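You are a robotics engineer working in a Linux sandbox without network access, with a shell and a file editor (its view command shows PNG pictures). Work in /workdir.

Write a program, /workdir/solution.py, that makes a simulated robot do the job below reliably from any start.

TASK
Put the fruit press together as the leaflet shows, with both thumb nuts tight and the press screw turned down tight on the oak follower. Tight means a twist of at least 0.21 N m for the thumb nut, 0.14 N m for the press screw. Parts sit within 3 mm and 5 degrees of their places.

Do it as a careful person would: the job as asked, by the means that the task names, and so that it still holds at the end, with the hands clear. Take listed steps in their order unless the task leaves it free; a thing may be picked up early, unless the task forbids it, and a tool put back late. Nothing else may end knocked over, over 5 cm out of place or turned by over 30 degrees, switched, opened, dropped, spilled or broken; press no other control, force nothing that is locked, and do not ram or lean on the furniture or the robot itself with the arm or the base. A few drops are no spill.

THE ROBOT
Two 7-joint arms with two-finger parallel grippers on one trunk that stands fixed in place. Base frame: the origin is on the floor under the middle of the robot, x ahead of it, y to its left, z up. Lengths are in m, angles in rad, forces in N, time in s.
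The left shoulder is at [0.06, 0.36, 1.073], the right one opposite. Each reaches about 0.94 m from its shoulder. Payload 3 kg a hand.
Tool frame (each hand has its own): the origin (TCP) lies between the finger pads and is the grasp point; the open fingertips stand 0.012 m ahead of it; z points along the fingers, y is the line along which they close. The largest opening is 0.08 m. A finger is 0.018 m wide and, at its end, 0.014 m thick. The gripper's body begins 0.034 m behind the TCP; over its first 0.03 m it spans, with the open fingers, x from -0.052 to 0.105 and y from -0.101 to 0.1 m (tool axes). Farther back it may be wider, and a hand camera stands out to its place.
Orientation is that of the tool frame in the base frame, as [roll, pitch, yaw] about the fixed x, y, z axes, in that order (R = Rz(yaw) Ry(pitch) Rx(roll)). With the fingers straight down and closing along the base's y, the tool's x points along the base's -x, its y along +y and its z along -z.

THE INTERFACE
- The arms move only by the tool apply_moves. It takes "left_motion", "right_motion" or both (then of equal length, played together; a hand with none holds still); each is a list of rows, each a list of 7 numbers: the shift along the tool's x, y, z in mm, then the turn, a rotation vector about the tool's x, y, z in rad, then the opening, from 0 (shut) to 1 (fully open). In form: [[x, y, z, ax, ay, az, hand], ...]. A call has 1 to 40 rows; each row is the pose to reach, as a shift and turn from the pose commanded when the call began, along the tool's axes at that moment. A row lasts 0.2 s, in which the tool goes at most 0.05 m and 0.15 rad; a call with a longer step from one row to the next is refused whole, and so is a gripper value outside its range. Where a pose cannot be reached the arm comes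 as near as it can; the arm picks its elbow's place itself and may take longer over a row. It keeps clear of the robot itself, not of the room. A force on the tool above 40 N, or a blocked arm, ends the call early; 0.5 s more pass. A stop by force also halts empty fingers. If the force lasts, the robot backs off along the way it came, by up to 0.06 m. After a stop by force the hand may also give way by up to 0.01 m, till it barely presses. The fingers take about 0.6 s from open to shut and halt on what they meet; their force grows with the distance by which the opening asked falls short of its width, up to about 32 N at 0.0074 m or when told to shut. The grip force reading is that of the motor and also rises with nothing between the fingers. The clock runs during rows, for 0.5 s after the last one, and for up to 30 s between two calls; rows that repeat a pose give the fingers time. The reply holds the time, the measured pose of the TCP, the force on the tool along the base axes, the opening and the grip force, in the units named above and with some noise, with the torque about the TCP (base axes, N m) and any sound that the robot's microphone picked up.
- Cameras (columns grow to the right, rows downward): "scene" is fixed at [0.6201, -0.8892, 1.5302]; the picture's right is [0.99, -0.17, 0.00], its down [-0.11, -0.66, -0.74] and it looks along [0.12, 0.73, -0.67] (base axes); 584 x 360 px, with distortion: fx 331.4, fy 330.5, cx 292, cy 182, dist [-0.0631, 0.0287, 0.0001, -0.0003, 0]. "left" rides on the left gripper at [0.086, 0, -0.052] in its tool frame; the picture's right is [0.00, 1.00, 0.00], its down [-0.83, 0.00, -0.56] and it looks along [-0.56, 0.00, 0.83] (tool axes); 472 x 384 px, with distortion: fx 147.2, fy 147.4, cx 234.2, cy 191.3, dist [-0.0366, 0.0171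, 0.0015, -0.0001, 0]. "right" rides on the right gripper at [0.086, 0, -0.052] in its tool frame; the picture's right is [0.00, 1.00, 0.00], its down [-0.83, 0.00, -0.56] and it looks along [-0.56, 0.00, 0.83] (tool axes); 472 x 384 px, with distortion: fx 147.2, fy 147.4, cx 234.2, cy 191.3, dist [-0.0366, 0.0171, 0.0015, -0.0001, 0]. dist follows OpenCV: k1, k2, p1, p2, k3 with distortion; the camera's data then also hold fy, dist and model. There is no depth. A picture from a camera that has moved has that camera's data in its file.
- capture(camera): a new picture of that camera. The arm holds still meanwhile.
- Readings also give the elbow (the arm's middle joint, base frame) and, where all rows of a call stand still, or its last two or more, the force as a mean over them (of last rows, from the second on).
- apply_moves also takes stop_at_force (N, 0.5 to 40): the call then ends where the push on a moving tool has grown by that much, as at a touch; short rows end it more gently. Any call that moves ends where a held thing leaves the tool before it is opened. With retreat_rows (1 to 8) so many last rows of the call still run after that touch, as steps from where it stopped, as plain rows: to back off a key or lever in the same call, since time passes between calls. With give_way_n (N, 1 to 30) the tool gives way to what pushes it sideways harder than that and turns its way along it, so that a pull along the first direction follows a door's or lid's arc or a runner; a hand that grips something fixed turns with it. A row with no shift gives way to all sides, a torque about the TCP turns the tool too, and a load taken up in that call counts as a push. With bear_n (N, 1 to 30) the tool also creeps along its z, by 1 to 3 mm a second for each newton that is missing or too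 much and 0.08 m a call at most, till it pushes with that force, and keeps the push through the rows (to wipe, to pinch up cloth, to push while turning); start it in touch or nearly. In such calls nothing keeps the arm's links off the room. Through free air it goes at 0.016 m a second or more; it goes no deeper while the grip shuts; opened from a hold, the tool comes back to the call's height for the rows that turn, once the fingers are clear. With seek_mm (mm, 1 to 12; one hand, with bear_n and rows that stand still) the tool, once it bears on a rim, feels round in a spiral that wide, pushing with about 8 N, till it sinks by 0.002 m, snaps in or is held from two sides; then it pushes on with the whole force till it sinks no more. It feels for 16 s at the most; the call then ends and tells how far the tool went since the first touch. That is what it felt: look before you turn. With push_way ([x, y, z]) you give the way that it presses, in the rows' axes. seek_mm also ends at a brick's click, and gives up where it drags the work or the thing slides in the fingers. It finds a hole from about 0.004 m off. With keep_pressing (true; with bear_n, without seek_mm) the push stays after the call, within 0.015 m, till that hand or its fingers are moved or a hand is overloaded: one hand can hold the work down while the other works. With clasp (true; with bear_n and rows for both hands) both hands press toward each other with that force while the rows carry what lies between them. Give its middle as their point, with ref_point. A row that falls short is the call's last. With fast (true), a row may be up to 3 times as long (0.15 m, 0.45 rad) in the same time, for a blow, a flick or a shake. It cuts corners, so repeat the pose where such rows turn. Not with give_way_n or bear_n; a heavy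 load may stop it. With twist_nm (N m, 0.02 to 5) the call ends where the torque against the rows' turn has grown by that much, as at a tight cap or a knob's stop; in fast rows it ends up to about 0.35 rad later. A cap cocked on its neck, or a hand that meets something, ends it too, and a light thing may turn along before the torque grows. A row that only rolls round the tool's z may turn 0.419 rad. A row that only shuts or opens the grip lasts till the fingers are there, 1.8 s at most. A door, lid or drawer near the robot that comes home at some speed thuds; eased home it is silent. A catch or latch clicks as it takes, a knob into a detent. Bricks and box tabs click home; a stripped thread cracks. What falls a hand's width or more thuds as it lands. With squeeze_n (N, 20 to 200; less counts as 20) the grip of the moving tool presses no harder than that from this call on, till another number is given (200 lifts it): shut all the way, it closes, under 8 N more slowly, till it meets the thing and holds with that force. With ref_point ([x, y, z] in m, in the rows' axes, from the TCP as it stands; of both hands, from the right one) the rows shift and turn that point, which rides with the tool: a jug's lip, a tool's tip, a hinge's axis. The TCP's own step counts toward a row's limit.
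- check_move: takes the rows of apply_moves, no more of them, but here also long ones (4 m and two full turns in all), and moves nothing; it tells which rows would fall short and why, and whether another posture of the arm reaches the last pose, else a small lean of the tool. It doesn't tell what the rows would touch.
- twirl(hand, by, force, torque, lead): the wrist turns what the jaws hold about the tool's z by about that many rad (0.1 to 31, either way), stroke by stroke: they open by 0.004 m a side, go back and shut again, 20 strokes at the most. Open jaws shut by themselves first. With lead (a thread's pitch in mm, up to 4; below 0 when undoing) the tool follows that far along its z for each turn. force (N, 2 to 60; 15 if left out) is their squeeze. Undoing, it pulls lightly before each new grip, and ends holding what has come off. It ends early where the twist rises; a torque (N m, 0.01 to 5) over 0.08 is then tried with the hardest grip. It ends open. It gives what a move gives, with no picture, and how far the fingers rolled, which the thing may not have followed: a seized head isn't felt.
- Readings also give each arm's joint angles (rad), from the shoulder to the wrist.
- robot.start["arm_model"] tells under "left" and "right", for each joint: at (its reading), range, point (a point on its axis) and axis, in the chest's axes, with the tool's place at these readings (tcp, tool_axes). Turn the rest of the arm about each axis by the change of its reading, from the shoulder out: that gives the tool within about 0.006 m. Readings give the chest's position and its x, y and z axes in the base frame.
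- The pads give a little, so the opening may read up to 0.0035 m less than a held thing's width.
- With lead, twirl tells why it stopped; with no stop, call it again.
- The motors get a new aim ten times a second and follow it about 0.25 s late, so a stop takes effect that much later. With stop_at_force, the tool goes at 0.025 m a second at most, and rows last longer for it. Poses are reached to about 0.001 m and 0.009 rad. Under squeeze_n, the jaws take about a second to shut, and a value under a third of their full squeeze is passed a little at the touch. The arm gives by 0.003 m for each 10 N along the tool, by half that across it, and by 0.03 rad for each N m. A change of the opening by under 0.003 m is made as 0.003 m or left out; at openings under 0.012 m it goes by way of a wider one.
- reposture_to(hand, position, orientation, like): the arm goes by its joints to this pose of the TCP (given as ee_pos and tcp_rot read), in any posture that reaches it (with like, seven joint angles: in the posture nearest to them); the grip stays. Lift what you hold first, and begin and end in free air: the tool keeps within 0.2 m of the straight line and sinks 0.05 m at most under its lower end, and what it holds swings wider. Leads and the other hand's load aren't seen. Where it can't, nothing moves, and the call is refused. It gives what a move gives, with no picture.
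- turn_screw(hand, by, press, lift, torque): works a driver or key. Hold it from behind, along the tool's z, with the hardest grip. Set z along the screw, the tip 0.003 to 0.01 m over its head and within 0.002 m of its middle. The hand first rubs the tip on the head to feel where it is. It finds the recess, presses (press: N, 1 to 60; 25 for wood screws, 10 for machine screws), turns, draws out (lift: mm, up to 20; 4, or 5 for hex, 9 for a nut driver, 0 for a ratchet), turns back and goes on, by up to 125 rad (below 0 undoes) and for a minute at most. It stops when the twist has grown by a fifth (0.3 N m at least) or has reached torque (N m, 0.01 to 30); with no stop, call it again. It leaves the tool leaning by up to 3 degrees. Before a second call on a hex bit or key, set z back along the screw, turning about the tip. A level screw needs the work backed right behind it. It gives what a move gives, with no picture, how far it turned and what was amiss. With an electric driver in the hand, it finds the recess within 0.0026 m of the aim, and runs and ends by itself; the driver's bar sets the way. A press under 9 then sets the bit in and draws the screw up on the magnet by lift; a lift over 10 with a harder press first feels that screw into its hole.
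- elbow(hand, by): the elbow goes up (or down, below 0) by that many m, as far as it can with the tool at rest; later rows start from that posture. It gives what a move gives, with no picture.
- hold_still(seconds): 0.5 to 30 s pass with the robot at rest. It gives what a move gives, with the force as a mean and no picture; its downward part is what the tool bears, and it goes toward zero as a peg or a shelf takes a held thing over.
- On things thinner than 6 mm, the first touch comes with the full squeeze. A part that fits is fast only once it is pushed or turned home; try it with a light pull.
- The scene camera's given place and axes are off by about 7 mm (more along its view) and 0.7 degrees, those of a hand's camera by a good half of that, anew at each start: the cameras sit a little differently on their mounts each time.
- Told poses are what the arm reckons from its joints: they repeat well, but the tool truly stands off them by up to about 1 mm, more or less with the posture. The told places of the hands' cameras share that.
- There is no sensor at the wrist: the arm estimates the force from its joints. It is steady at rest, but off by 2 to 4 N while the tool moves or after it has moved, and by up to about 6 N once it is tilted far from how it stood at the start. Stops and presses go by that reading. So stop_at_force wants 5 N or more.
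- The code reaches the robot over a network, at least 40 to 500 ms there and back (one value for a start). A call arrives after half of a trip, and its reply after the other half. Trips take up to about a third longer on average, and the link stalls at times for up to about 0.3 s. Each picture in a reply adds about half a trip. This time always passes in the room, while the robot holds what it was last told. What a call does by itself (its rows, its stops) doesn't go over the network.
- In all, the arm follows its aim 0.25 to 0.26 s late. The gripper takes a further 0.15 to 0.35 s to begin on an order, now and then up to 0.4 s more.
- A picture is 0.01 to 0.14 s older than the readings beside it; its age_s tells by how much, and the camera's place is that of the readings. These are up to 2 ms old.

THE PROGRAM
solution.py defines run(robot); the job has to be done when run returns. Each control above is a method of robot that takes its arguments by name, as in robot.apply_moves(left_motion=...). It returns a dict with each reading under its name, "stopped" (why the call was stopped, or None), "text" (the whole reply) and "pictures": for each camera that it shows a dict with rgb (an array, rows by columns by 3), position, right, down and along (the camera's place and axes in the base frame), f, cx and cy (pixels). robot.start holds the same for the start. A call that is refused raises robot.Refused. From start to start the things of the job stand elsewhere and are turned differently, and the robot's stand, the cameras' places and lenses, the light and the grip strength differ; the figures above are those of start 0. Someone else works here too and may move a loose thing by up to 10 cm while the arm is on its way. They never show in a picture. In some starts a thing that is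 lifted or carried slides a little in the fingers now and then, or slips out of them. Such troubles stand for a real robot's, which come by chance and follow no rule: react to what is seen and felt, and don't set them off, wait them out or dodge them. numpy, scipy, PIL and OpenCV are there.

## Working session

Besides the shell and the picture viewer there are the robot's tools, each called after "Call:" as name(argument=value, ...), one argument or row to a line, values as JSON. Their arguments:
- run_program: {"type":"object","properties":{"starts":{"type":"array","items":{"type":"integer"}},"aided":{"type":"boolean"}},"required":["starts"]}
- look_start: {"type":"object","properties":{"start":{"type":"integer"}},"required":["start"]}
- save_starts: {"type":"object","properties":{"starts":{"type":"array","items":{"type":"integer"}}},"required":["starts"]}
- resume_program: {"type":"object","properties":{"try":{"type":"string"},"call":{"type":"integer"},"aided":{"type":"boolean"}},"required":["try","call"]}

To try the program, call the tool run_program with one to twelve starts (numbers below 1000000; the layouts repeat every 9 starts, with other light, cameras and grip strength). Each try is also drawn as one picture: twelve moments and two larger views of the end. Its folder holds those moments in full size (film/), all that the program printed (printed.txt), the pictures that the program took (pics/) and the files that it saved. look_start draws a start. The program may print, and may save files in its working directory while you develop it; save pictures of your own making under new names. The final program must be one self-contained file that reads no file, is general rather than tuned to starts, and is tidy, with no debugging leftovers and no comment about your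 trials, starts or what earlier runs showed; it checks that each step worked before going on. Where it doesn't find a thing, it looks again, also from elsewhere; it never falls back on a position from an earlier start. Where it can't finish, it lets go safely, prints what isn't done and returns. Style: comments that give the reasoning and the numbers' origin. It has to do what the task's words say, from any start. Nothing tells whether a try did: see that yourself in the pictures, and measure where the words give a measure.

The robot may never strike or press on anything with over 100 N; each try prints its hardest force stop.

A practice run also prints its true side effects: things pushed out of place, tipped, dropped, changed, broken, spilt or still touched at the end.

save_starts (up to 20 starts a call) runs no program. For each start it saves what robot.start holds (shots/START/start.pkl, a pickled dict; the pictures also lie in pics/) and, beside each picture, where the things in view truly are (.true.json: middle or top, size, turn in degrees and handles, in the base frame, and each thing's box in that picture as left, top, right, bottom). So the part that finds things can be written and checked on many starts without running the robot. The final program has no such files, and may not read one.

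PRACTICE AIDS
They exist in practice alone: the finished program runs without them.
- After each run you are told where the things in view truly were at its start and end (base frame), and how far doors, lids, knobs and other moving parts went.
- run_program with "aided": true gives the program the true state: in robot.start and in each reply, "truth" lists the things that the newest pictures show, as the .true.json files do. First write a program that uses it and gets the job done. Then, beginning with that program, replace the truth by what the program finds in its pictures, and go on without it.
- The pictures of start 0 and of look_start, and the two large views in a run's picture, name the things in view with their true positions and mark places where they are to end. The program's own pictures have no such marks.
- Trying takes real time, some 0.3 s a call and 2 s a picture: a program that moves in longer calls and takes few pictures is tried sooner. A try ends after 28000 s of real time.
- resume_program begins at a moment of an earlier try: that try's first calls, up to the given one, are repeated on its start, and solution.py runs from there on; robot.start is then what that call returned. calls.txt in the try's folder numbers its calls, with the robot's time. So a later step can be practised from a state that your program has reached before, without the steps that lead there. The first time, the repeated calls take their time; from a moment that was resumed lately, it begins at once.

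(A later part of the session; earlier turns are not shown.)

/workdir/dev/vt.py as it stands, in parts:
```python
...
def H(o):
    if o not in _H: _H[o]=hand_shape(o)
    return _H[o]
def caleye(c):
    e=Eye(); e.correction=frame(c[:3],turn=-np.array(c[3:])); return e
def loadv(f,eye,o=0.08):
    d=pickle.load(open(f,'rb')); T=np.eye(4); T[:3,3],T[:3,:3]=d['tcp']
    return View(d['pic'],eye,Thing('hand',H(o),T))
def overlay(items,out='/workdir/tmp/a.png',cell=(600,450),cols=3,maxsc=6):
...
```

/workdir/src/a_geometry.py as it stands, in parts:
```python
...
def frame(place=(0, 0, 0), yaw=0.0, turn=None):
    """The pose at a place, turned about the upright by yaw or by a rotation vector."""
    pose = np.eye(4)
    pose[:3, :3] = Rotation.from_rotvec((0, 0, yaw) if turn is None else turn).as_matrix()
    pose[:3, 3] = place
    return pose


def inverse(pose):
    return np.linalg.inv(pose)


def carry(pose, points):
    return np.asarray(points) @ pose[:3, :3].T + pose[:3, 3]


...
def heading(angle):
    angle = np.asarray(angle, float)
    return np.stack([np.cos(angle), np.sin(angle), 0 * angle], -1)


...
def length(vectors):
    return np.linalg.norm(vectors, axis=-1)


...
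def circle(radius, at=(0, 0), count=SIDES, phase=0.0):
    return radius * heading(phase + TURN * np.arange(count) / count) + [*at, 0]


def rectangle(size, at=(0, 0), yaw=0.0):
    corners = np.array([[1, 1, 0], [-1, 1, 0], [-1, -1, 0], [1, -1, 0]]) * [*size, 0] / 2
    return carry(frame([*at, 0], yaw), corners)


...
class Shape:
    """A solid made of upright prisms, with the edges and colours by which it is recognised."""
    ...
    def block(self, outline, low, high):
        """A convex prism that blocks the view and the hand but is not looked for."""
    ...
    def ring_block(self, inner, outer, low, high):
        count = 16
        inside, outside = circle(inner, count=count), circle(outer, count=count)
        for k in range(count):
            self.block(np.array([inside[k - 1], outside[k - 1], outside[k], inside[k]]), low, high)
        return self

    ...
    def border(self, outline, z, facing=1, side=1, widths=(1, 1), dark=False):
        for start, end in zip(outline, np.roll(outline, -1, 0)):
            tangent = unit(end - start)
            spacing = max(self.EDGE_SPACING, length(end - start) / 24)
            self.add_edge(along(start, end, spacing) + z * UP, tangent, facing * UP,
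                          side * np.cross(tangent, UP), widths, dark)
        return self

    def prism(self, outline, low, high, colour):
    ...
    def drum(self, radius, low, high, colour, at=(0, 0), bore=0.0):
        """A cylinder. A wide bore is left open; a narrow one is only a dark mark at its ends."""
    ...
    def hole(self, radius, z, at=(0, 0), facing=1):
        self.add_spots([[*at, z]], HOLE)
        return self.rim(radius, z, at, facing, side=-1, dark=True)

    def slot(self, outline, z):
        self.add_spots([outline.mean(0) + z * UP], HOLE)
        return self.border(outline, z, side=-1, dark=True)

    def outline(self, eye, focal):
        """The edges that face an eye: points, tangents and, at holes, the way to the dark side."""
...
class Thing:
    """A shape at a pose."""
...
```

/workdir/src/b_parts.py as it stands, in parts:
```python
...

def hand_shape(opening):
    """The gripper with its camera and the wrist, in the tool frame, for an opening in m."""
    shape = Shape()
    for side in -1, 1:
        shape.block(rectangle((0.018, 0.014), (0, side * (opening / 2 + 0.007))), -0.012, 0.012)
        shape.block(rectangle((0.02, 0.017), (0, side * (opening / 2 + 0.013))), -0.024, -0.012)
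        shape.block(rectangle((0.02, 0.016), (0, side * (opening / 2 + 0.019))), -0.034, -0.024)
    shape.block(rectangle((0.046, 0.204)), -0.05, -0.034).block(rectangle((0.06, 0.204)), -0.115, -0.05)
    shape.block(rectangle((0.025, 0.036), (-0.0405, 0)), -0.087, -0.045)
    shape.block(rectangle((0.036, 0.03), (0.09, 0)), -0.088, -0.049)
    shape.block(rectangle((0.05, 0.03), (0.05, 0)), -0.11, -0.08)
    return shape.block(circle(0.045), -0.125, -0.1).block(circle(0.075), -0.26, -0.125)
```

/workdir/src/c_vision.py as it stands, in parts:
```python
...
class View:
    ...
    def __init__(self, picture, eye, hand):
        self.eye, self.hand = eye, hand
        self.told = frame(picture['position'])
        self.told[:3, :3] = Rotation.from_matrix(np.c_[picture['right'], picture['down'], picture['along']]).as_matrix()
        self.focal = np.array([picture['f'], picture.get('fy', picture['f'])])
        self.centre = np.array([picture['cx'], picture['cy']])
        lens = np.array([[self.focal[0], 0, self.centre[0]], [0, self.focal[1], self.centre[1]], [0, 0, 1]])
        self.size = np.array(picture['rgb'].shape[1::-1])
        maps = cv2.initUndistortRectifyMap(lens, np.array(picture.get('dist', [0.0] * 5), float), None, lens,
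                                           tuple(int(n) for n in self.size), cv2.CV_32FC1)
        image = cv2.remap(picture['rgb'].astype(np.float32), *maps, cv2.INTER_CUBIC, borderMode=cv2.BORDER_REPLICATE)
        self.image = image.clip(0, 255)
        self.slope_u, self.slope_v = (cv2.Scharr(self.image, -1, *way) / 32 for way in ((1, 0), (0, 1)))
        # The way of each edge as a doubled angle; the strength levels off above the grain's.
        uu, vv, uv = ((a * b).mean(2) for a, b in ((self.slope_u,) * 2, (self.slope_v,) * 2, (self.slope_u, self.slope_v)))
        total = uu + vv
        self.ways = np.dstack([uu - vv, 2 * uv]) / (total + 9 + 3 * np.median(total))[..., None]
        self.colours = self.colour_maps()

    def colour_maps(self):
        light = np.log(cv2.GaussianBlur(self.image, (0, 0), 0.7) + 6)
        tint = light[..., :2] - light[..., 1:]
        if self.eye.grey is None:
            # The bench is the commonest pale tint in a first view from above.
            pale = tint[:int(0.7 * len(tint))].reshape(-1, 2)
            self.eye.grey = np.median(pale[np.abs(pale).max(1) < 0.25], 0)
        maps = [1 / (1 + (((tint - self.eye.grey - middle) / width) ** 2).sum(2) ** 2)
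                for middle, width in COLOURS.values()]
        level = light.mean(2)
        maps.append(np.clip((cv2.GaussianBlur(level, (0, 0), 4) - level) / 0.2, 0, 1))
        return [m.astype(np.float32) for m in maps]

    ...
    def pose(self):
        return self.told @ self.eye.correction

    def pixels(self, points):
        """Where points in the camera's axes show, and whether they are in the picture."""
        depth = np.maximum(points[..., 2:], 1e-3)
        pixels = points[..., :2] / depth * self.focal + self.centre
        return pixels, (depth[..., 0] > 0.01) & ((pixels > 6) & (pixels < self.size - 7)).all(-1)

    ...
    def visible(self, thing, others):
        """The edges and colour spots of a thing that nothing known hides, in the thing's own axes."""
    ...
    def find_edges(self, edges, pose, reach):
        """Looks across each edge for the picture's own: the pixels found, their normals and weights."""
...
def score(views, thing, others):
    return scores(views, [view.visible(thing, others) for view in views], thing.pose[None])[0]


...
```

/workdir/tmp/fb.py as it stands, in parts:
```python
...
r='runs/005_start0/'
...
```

View /workdir/tmp/a.png

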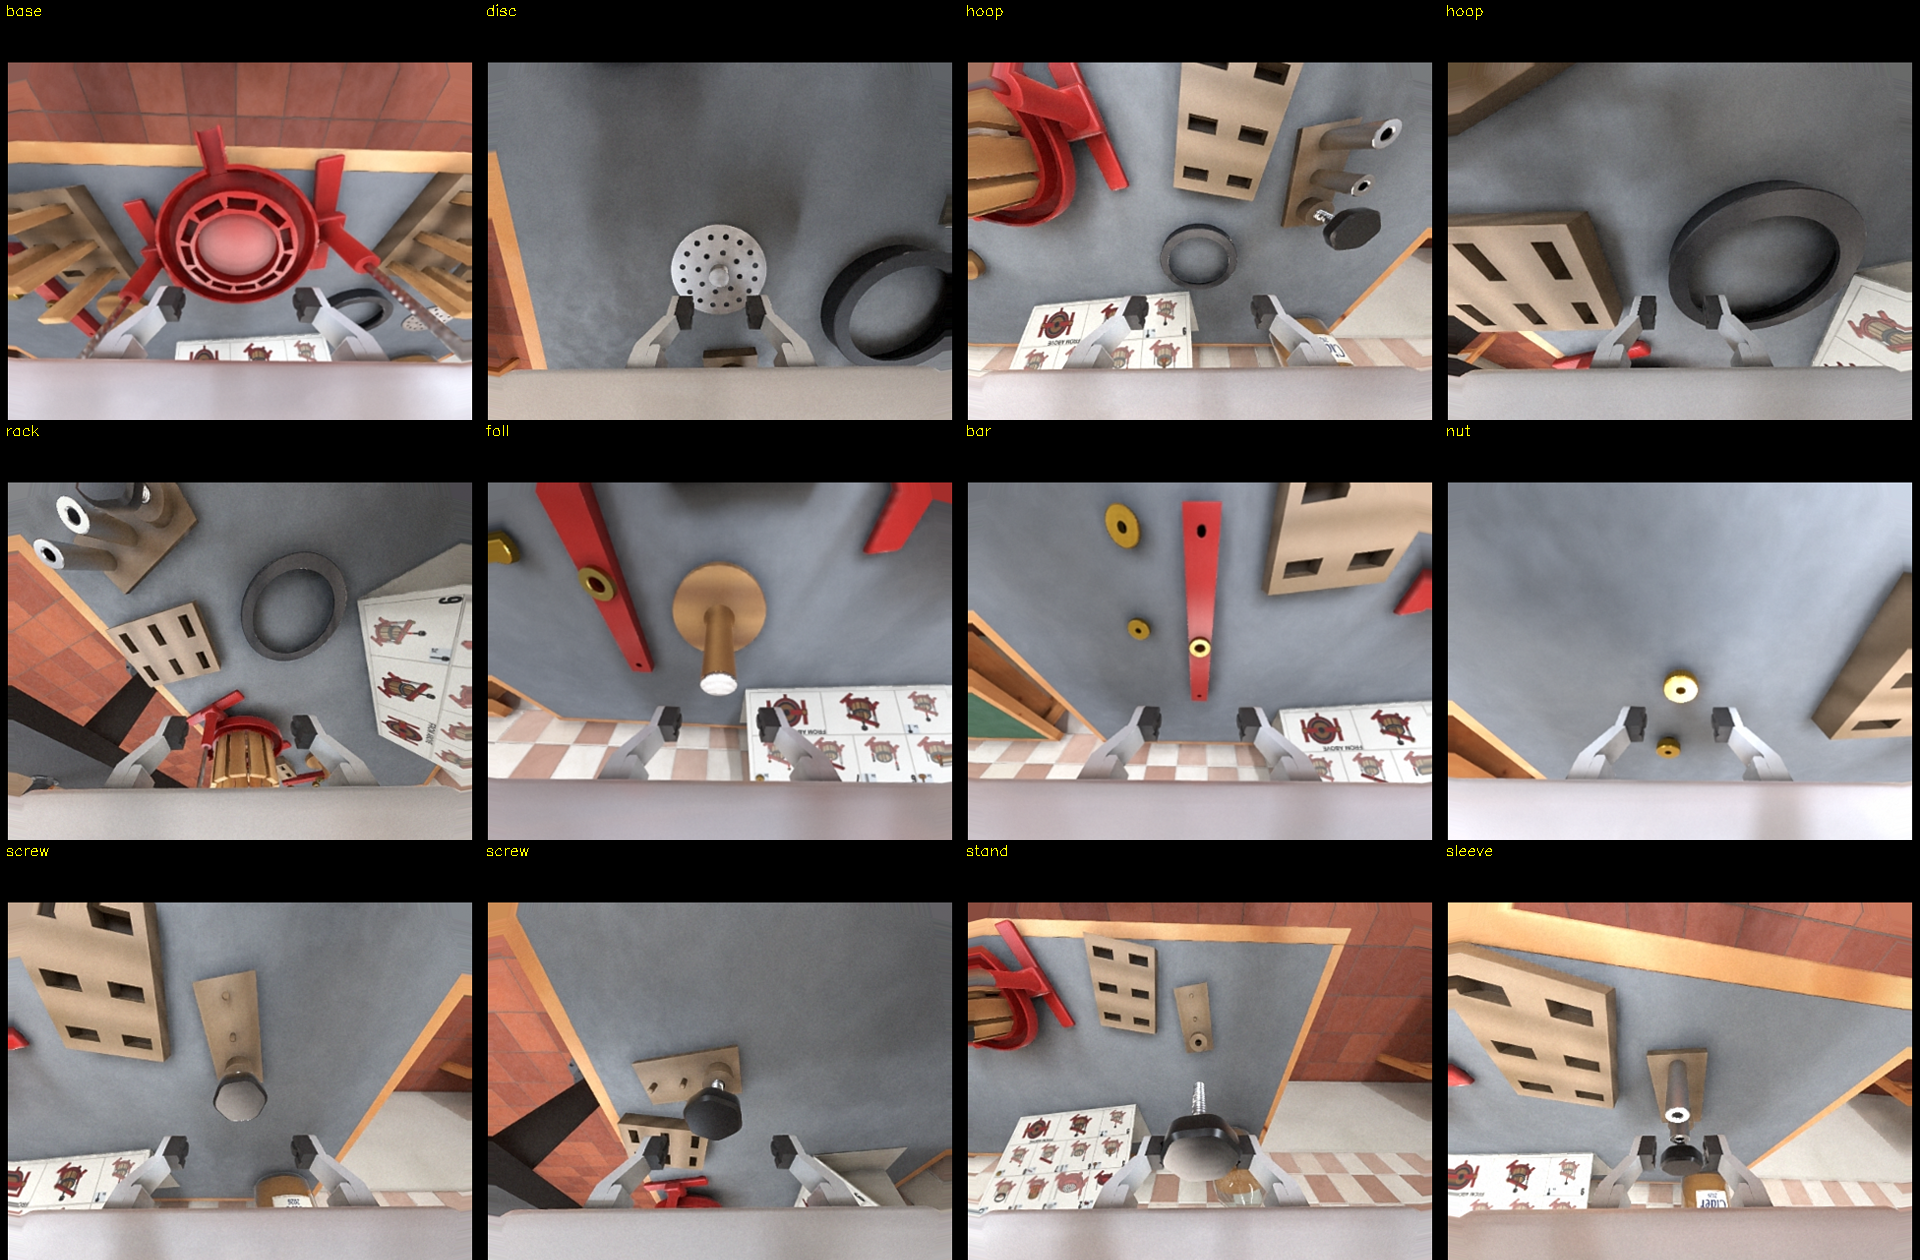

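```bash
cd /workdir; python - <<'E'
import re
p='src/b_parts.py'; s=open(p).read()
s=s.replace('''def hand_shape(opening):
    """The gripper with its camera and the wrist, in the tool frame, for an opening in m."""
    shape = Shape()
''','''def finger_shape(opening):
    """Both fingers in the tool frame, for an opening in m; they widen toward the palm."""
    shape = Shape()
''').replace('''-0.034, -0.024)
    shape.block(rectangle((0.046, 0.204))''','''-0.034, -0.024)
    return shape


def hand_shape(opening):
    """The fingers, the gripper's body, the block on its back, the camera on its arm, and the wrist."""
    shape = finger_shape(opening)
    shape.block(rectangle((0.046, 0.204))''')
open(p,'w').write(s)
p='src/c_vision.py'; s=open(p).read()
s=s.replace('''        self.image = image.clip(0, 255)
''','''        # Lower down the picture shows only the gripper's body.
        self.size[1] = self.centre[1] + 0.75 * self.focal[1]
        self.image = image[:self.size[1]].clip(0, 255)
''').replace("tint[:int(0.7 * len(tint))]","tint[:int(0.8 * len(tint))]")
open(p,'w').write(s)
E
sed -i 's/_H\[o\]=hand_shape(o)/_H[o]=finger_shape(o)/' dev/vt.py; python tmp/t1.py
```

```text
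[ 0.0158 -0.0196] [ 0.0317 -0.027 ]
base [ 0.6825 -0.0441  0.74  ] 0.2 [np.float64(0.65)] 0.03
disc [0.9103 0.4251 0.74  ] -0.101 [np.float64(0.87)] 0.01
hoop [0.8802 0.2156 0.74  ] 0.018 [np.float64(0.64), np.float64(0.59)] 0.02
rack [0.6754 0.2504 0.74  ] -0.163 [np.float64(0.65)] 0.01
foll [ 0.87  -0.297  0.74 ] -0.056 [np.float64(0.45)] 0.01
bar [ 0.8384 -0.4242  0.74  ] -0.004 [np.float64(0.57)] 0.01
nut [ 0.7097 -0.4972  0.74  ] -0.0 [np.float64(0.41)] 0.01
screw [0.7701 0.3986 0.744 ] 0.373 [np.float64(0.22), np.float64(0.1)] 0.01
stand [0.7298 0.3891 0.74  ] 0.105 [np.float64(0.12)] 0.01
sleeve [0.6813 0.3845 0.752 ] 0.0 [np.float64(0.69)] 0.01
```

View /workdir/tmp/a.png

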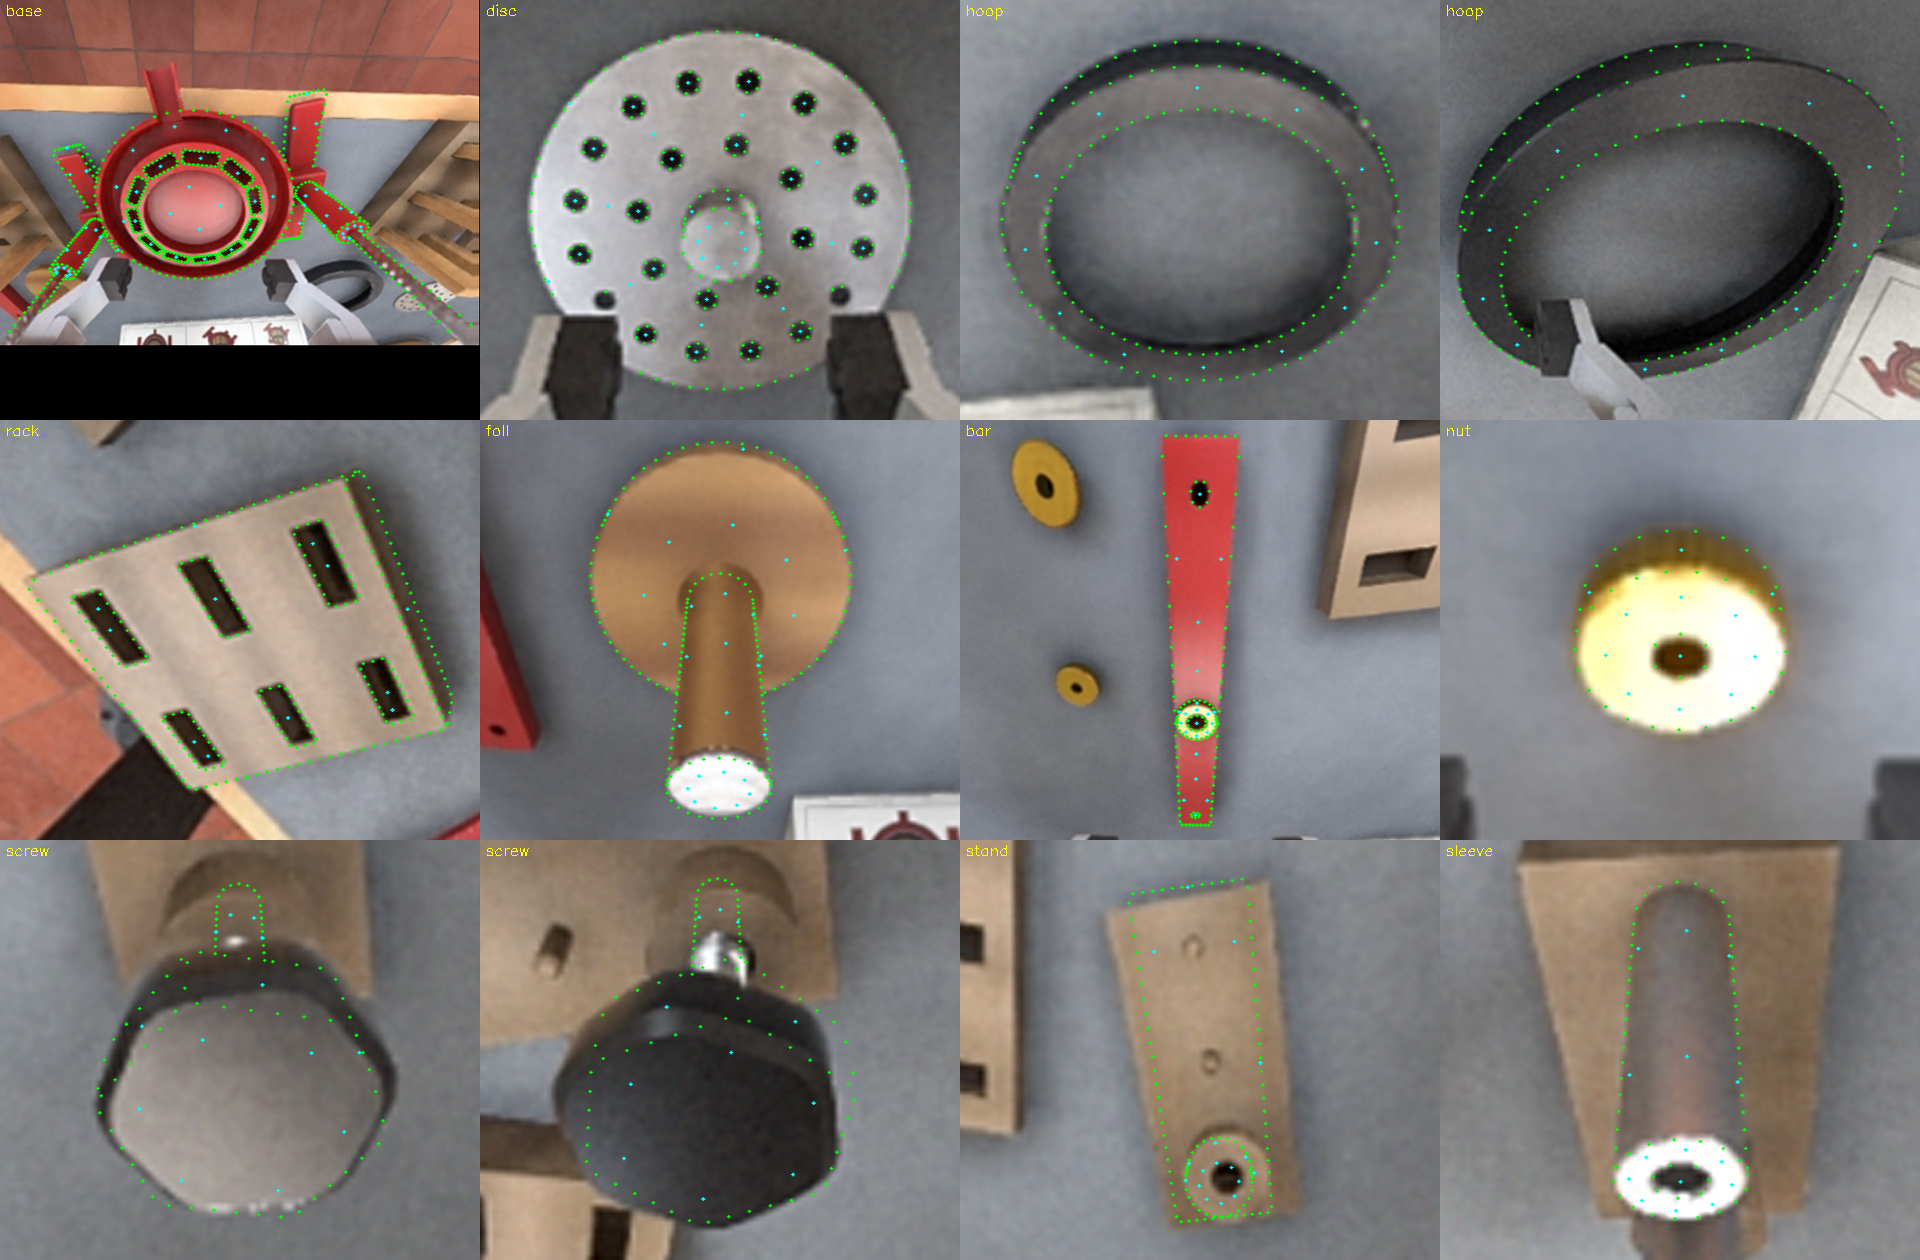

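```bash
cd /workdir; cat > dev/dims.py <<'E'
exec(open('/workdir/dev/vt.py').read())
from scipy.optimize import least_squares
eL=caleye([-0.001,-0.0023,-0.0102,-0.0055,-0.0056,-0.007]); eR=caleye([0.0001,0.0035,-0.004,0.0065,0.0007,0.007])
L=lambda f,o=0.08: loadv(f'/workdir/runs/{f}.pkl',eL,o); R=lambda f,o=0.08: loadv(f'/workdir/runs/{f}.pkl',eR,o)
L('011_start9/ls0'); R('011_start9/rs0')
def dimfit(build,par,views,others=[],reaches=(6,4,3,2,1.5),fixed=()):
    # build(par) -> list of things ; nearest-sample association by finite differences of edge position
    par=dict(par); keys=[k for k in par if k not in fixed]
    from scipy.spatial import cKDTree
    for reach in reaches:
      for it in range(2):
        ts=build(par); J=[];r=[];W=[]
        alt=[build({**par,k:par[k]+(2e-3 if k.startswith('a') else 1e-4)}) for k in keys]
        for v in views:
            for i,t in enumerate(ts):
                e,_=v.visible(t,others+ts)
                if not len(e): continue
                m,n,w=v.find_edges(e,t.pose,reach); P=carry(t.pose,e[:,:3]); u=v.pixels(carry(inverse(v.pose),P))[0]; miss=((u-m)*n).sum(1)
                cols=[]
                for k,a in zip(keys,alt):
                    e2=a[i].shape.outline((inverse(a[i].pose)@v.pose)[:3,3],v.focal[0]); P2=carry(a[i].pose,e2[:,:3])
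                    d,j=cKDTree(P2).query(P); u2=v.pixels(carry(inverse(v.pose),P2[j]))[0]
                    cols.append(np.where(d<6e-4,((u2-u)*n).sum(1),0)/(2e-3 if k.startswith('a') else 1e-4))
                J.append(np.array(cols).T); r.append(miss); W.append(w/(1+(miss/(0.3*reach))**2))
        J=np.vstack(J);r=np.concatenate(r);W=np.concatenate(W)
        Hs=J.T@(J*W[:,None])+np.diag([1/0.1**2 if k.startswith('a') else 1/0.002**2 for k in keys])
        d=-np.linalg.solve(Hs,J.T@(r*W))
        for k,x in zip(keys,d): par[k]+=x
    sd=np.sqrt(np.diag(np.linalg.inv(Hs)))
    print(' '.join(f'{k}={par[k]:.4f}({s*1000:.1f})' for k,s in zip(keys,sd)),'mad',np.median(abs(r)).round(2),len(r))
    return par
E
cat > tmp/t2.py <<'E'
exec(open('/workdir/dev/dims.py').read())
LV=[L(f'005_start0/l{i:02d}') for i in range(13)]
def near(vs,p,d=0.3): return [v for v in vs if length(v.pose[:3,3]-p)<d and v.pixels(carry(inverse(v.pose),np.array([p])))[1][0]]
def hexa(a,c,n=6):
    # hexagon with cut corners
    o=[]
    for k in range(6):
        t=(k+.5)*TURN/6; o+= [a*heading(t)-c*heading(t+np.pi/2),a*heading(t)+c*heading(t+np.pi/2)]
    return np.array(o)
def stand(p):
    P=frame((p['x'],p['y'],0.74),p['a'])
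    s=Shape().prism(rectangle((p['l'],p['w'])),0,p['h'],WOOD).drum(p['r'],p['h'],p['h2'],WOOD,(p['s'],0),bore=0.0065)
    return [Thing('s',s,P)]
vs=[L('017_start0/c3',0.05),L('013_start0/h0'),L('013_start0/h1'),L('017_start0/c0'),L('017_start0/c1'),L('017_start0/c2',0.052),L('015_start0/v00',0.036),L('014_start0/v10',0.036)]
sc=Thing('sc',SCREW,frame((0.772,0.3977,0.744),0.4))
ps=dimfit(stand,dict(x=0.729,y=0.3915,a=0.13,l=0.138,w=0.066,h=0.012,r=0.019,h2=0.035,s=0.045),vs[1:]+vs[:1],[],reaches=(8,6,4,3,2,1.5))
st=stand(ps)[0]
def screw(p):
    s=Shape().prism(hexa(p['f'],p['c']),p['z0'],p['z1'],GREY)
    s.edges=s.edges[abs(s.edges[:,5])<0.5]
    s.block(hexa(p['f2'],p['c']*0.85),p['z1'],p['z2']).border(hexa(p['f2'],p['c']*0.85),p['z2'])
    s.block(circle(0.006),0,p['z0']).barrels.append((0,0,0,p['z0'],0.006))
    return [Thing('s',s,frame((p['x'],p['y'],0.74),p['a']))]
vs2=vs[1:5]+vs[6:]+near(LV,(0.772,0.3977,0.83),0.25)
pc=dimfit(screw,dict(x=0.772,y=0.3977,a=0.38,f=0.0235,c=0.008,z0=0.08,z1=0.096,z2=0.1,f2=0.021),vs2,[st])
def rack(p):
    s=Shape().prism(rectangle((p['l'],p['w'])),0,p['h'],WOOD)
    for x in(-1,0,1):
        for y in(-1,1): s.slot(rectangle((p['t'],p['b']),(x*p['dx'],y*p['dy'])),p['h'])
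    return [Thing('r',s,frame((p['x'],p['y'],0.74),p['a']))]
vr=[L('013_start0/h0'),L('013_start0/h1'),L('013_start0/h2'),L('013_start0/s1c',0.012),L('017_start0/c3',0.05),L('014_start0/h5',0.017),L('014_start0/v12',0.022)]
pr=dimfit(rack,dict(x=0.6728,y=0.25,a=-0.1626,l=0.144,w=0.116,h=0.03,t=0.014,b=0.034,dx=0.052,dy=0.031),vr)
overlay([(v,[st],[]) for v in vs[:4]]+[(v,screw(pc),[st]) for v in vs2[:8]]+[(v,rack(pr),[]) for v in vr[:4]],cols=4,cell=(480,330))
E
python tmp/t2.py
```

```text
x=0.7327(0.1) y=0.3922(0.1) a=0.1501(1.6) l=0.1392(0.2) w=0.0697(0.2) h=0.0117(0.2) r=0.0197(0.1) h2=0.0374(0.3) s=0.0402(0.2) mad 0.32 1103
x=0.7724(0.1) y=0.3983(0.1) a=0.4857(19.3) f=0.0253(0.1) c=0.0074(0.3) z0=0.0839(0.3) z1=0.0972(0.2) z2=0.0992(0.2) f2=0.0243(0.1) mad 0.61 950
x=0.6731(0.1) y=0.2502(0.1) a=-0.1654(1.3) l=0.1475(0.2) w=0.1192(0.2) h=0.0262(0.2) t=0.0139(0.1) b=0.0339(0.2) dx=0.0519(0.1) dy=0.0309(0.1) mad 0.12 1624
```

View /workdir/tmp/a.png

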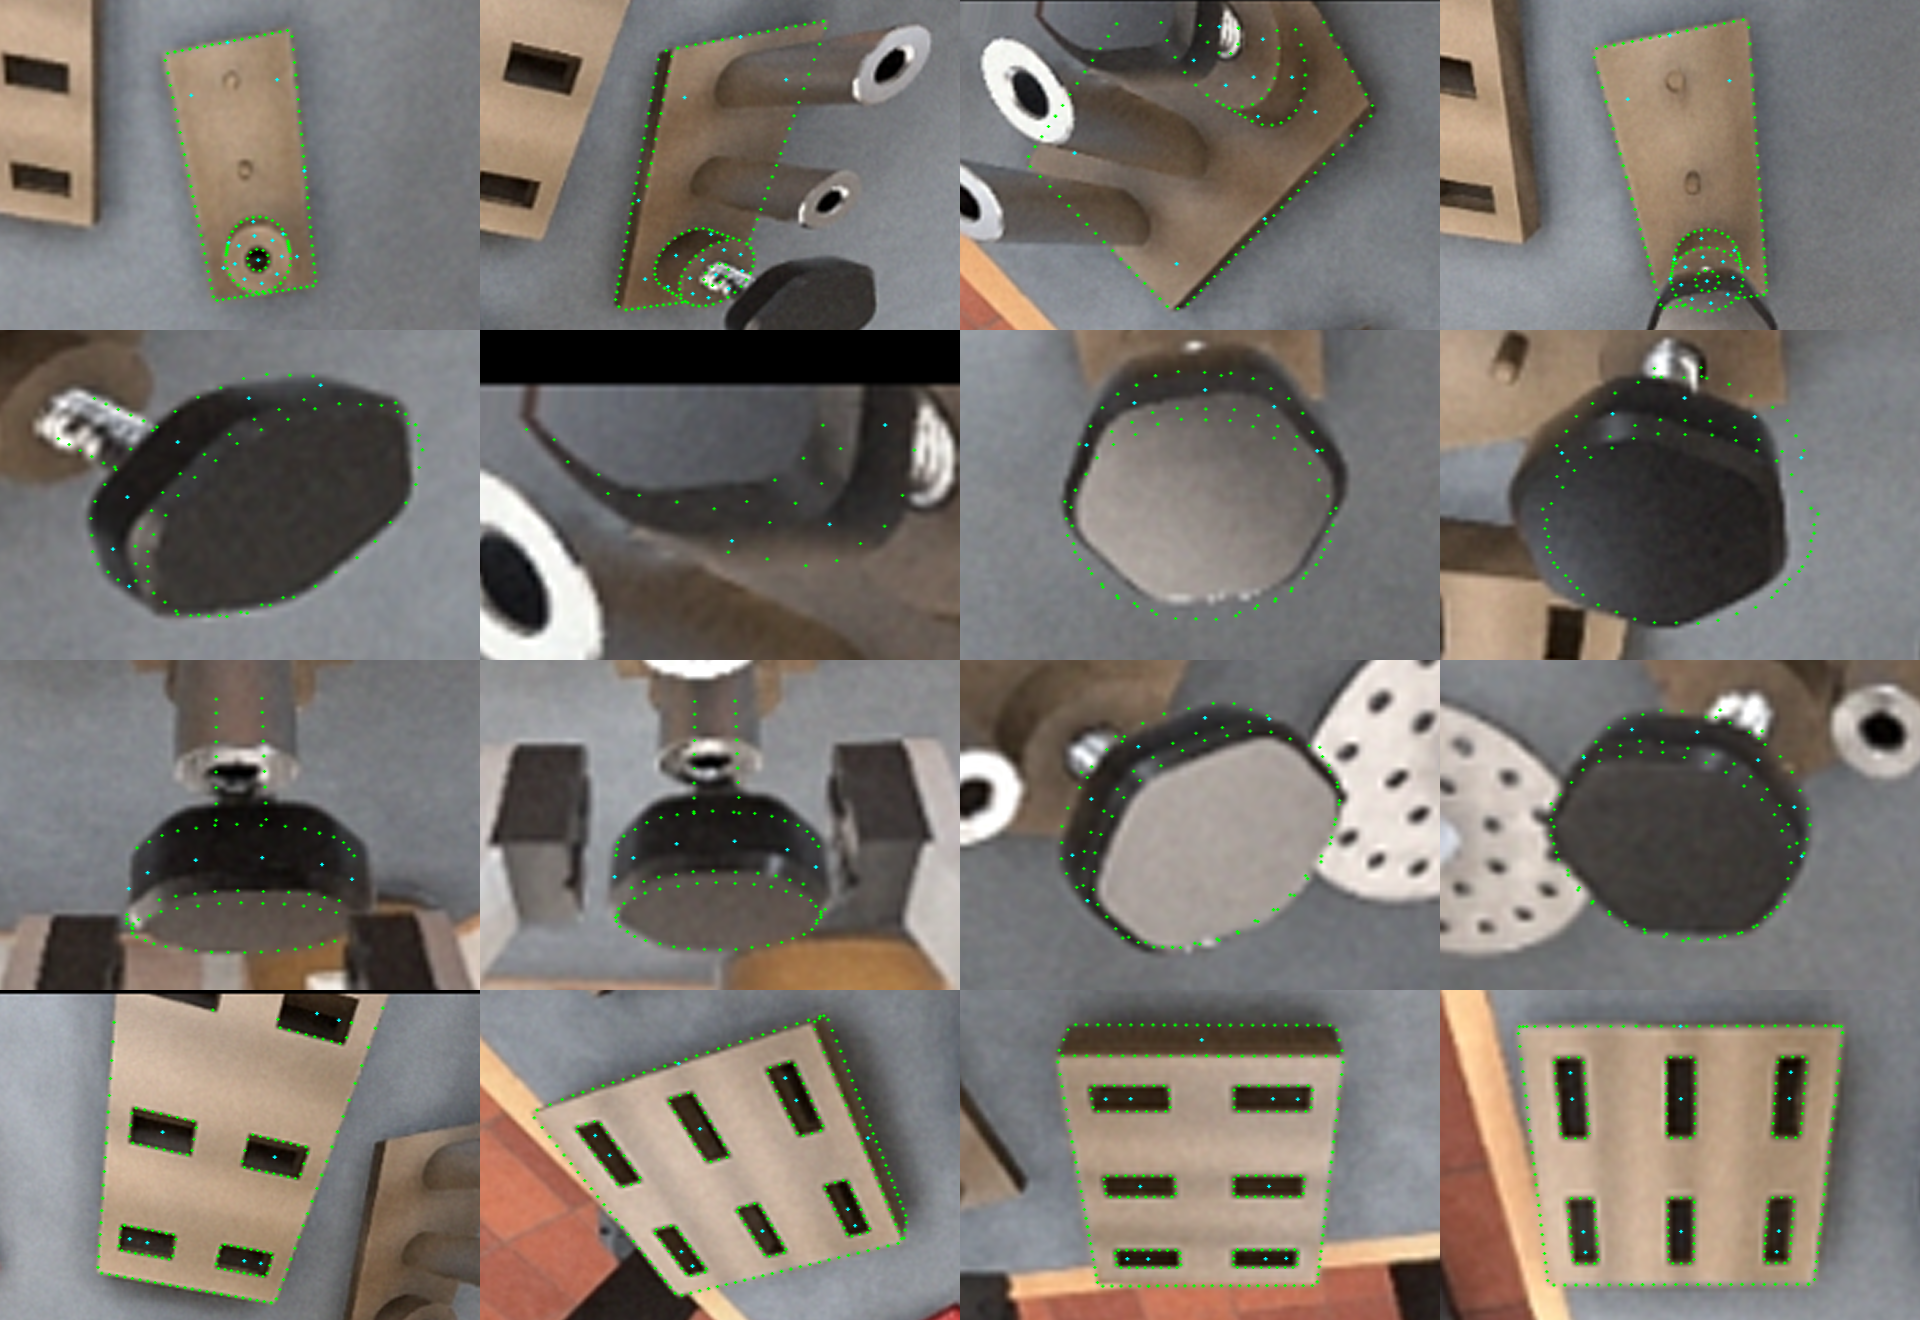

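```bash
cd /workdir; cat > tmp/t3.py <<'E'
exec(open('/workdir/dev/dims.py').read())
LV=[L(f'005_start0/l{i:02d}') for i in range(13)]; RV=[R(f'005_start0/r{i:02d}') for i in range(28)]
def near(vs,p,d=0.3): return [v for v in vs if length(v.pose[:3,3]-p)<d and v.pixels(carry(inverse(v.pose),np.array([p])))[1][0]]
def hexa(a,c,n=6):
    o=[]
    for k in range(6):
        t=(k+.5)*TURN/6; o+= [a*heading(t)-c*heading(t+np.pi/2),a*heading(t)+c*heading(t+np.pi/2)]
    return np.array(o)
st=Thing('st',Shape().prism(rectangle((0.14,0.07)),0,0.012,WOOD).drum(0.02,0.012,0.038,WOOD,(0.04,0)),frame((0.7327,0.3922,0.74),0.15))
def screw(p):
    s=Shape().prism(hexa(p['f'],p['c']),p['z0'],p['z1'],GREY)
    s.edges=s.edges[abs(s.edges[:,5])<0.5]
    s.block(hexa(p['f2'],p['c']*0.85),p['z1'],p['z2']).border(hexa(p['f2'],p['c']*0.85),p['z2'])
    s.block(circle(0.006),0,p['z0']).barrels.append((0,0,0,p['z0'],0.006))
    return [Thing('s',s,frame((p['x'],p['y'],p['z']),p['a']))]
vs2=[L('013_start0/h0'),L('013_start0/h1')]+near(LV,(0.772,0.3977,0.83),0.25)
pc=dimfit(screw,dict(x=0.772,y=0.3977,z=0.74,a=0.48,f=0.0245,c=0.008,z0=0.08,z1=0.096,z2=0.1,f2=0.022),vs2,[st],fixed=['z'],reaches=(4,3,2,1.5))
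ve=[L(f'018_start0/e{i}') for i in range(3)]
best=max(((score(ve,screw({**pc,'x':0.6825,'y':-0.0442,'z':z,'a':a})[0],[]),z,a) for z in np.arange(0.9,0.92,0.002) for a in np.arange(0,1.05,0.15)));print(best)
pe=dimfit(screw,{**pc,'x':0.6825,'y':-0.0442,'z':best[1],'a':best[2]},ve,[],fixed=['f','c','z0','z1','z2','f2'],reaches=(3,2,1.5))
it=[(v,screw(pc),[st]) for v in vs2[:5]]+[(v,screw(pe),[]) for v in ve]
def sleeves(p):
    s=Shape().drum(p['r'],0,p['h'],GREY,bore=p['b'])
    return [Thing('a',s,frame((p['x'],p['y'],0.752))),Thing('b',s,frame((p['x2'],p['y2'],0.752)))]
sc=screw(pc)
p=dimfit(sleeves,dict(x=0.6808,y=0.3849,x2=0.7242,y2=0.3909,r=0.011,h=0.072,b=0.0047),vs2,sc,reaches=(3,2,1.5)); it+=[(v,sleeves(p),sc) for v in vs2[2:4]]
print(carry(inverse(st.pose),[[p['x'],p['y'],0],[p['x2'],p['y2'],0]]))
def nut(p):
    s=Shape().drum(p['r0'],0,p['h0'],BRASS).drum(p['r'],p['h0'],p['h'],BRASS,bore=p['b'])
    return [Thing('a',s,frame((p['x'],p['y'],0.74))),Thing('b',s,frame((p['x2'],p['y2'],0.74)))]
vn=[R('016_start0/n0',0.048),R('014_start0/b0',0.056),R('014_start0/b1',0.056)]+near(RV,(0.76,-0.5,0.75),0.25)
p=dimfit(nut,dict(x=0.7105,y=-0.497,x2=0.8145,y2=-0.5117,r0=0.008,h0=0.006,r=0.0147,h=0.0155,b=0.004),vn,[],reaches=(3,2,1.5))
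def bar(p):
    s=Shape().prism(rectangle((p['l'],p['w'])),0,p['h'],RED).drum(p['r'],p['h'],p['h2'],BRASS,bore=p['b'])
    for x in(-1,1): s.hole(p['rh'],p['h'],(x*p['d'],0))
    return [Thing('b',s,frame((p['x'],p['y'],0.74),p['a']))]
vb=vn[1:]+[R('014_start0/f0',0.056),R('014_start0/f1',0.056)]
p=dimfit(bar,dict(x=0.838,y=-0.4237,a=0,l=0.286,w=0.034,h=0.018,r=0.015,h2=0.026,b=0.007,rh=0.0045,d=0.125),vb,[],reaches=(3,2,1.5))
def foll(p):
    s=Shape().drum(p['r'],0,p['h'],WOOD).drum(p['r2'],p['h'],p['h2'],WOOD)
    return [Thing('b',s,frame((p['x'],p['y'],0.74)))]
vf=vb[-2:]+near(RV,(0.87,-0.297,0.8),0.28)
p=dimfit(foll,dict(x=0.8705,y=-0.2966,r=0.0577,h=0.015,r2=0.015,h2=0.118),vf,[],reaches=(3,2,1.5)); it+=[(v,foll(p),[]) for v in vf[2:4]]
def base(p):
    s=Shape().ring_block(WELL_RADIUS,0.079,0.02,SOCKET_TOP).ring_block(0.099,0.1015,0.02,p['zb']).block(circle(0.1),0.02,0.03).rim(p['rb'],p['zb']).rim(p['ro'],p['zs'],widths=(0.005,0.018))
    for a in TURN*np.arange(11)/11: s.slot(rectangle((p['t'],p['w']),p['rs']*heading(a)[:2],a),p['zs'])
    for y in(-1,1):
        s.prism(rectangle((p['fl'],p['fw']),(p['fx'],y*p['fy'])),0,p['fh'],RED)
        s.prism(rectangle((p['bl'],p['bw']),(0,y*p['by'])),p['fh'],p['bh'],RED)
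        s.drum(p['rp'],p['bh'],p['zp'],RED,(0,y*p['d'])).drum(0.004,p['zp'],p['zr'],GREY,(0,y*p['d']))
    return [Thing('b',s,frame((p['x'],p['y'],0.74),p['a']))]
vB=near(RV,(0.767,-0.04,0.79),0.3); print(len(vB))
p=dimfit(base,dict(x=0.7669,y=-0.0409,a=0.152,zb=0.0515,rb=0.1024,ro=0.079,zs=0.0485,t=0.012,w=0.032,rs=0.0658,fl=0.17,fw=0.026,fx=0,fy=0.13,fh=0.012,bl=0.03,bw=0.04,by=0.12,bh=0.035,rp=0.011,zp=0.1,d=0.125,zr=0.206),vB,[],reaches=(5,4,3,2,1.5))
overlay(it,cols=4,cell=(480,330))
overlay([(v,base(p),[]) for v in vB[:12:3]],'/workdir/tmp/b.png',cols=2,cell=(950,600))
E
python tmp/t3.py
```

```text
x=0.7727(0.1) y=0.3979(0.1) a=0.6648(13.4) f=0.0250(0.1) c=0.0101(0.3) z0=0.0853(0.4) z1=0.0970(0.2) z2=0.1004(0.2) f2=0.0227(0.1) mad 0.33 556
(np.float64(0.296307154195059), np.float64(0.906), np.float64(0.8999999999999999))
x=0.6830(0.2) y=-0.0452(0.2) z=0.9058(0.2) a=0.7795(24.9) mad 0.38 281
x=0.6816(0.1) y=0.3842(0.1) x2=0.7250(0.1) y2=0.3906(0.1) r=0.0107(0.0) h=0.0714(0.1) b=0.0048(0.1) mad 0.31 1078
[[-0.0518 -0.0003 -0.74  ]
 [-0.0078 -0.0004 -0.74  ]]
x=0.7104(0.1) y=-0.4972(0.1) x2=0.8148(0.1) y2=-0.5118(0.1) r0=0.0091(0.4) h0=0.0052(0.3) r=0.0144(0.1) h=0.0157(0.1) b=0.0039(0.1) mad 0.33 532
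x=0.8379(0.1) y=-0.4238(0.1) a=-0.0045(0.8) l=0.2852(0.3) w=0.0340(0.1) h=0.0175(0.1) r=0.0151(0.1) h2=0.0255(0.2) b=0.0073(0.2) rh=0.0044(0.5) d=0.1248(0.3) mad 0.21 1047
x=0.8704(0.2) y=-0.2967(0.1) r=0.0574(0.1) h=0.0150(0.3) r2=0.0145(0.1) h2=0.1173(0.2) mad 0.3 1085
14
x=0.7669(0.0) y=-0.0408(0.0) a=0.1515(0.3) zb=0.0493(0.2) rb=0.1026(0.1) ro=0.0789(0.1) zs=0.0484(0.1) t=0.0118(0.1) w=0.0318(0.1) rs=0.0658(0.0) fl=0.1682(0.3) fw=0.0258(0.2) fx=0.0001(0.1) fy=0.1260(0.1) fh=0.0121(0.2) bl=0.0300(0.3) bw=0.0456(1.8) by=0.1217(0.9) bh=0.0270(0.3) rp=0.0110(0.0) zp=0.0998(0.1) d=0.1248(0.1) zr=0.2053(0.1) mad 0.25 8663
```

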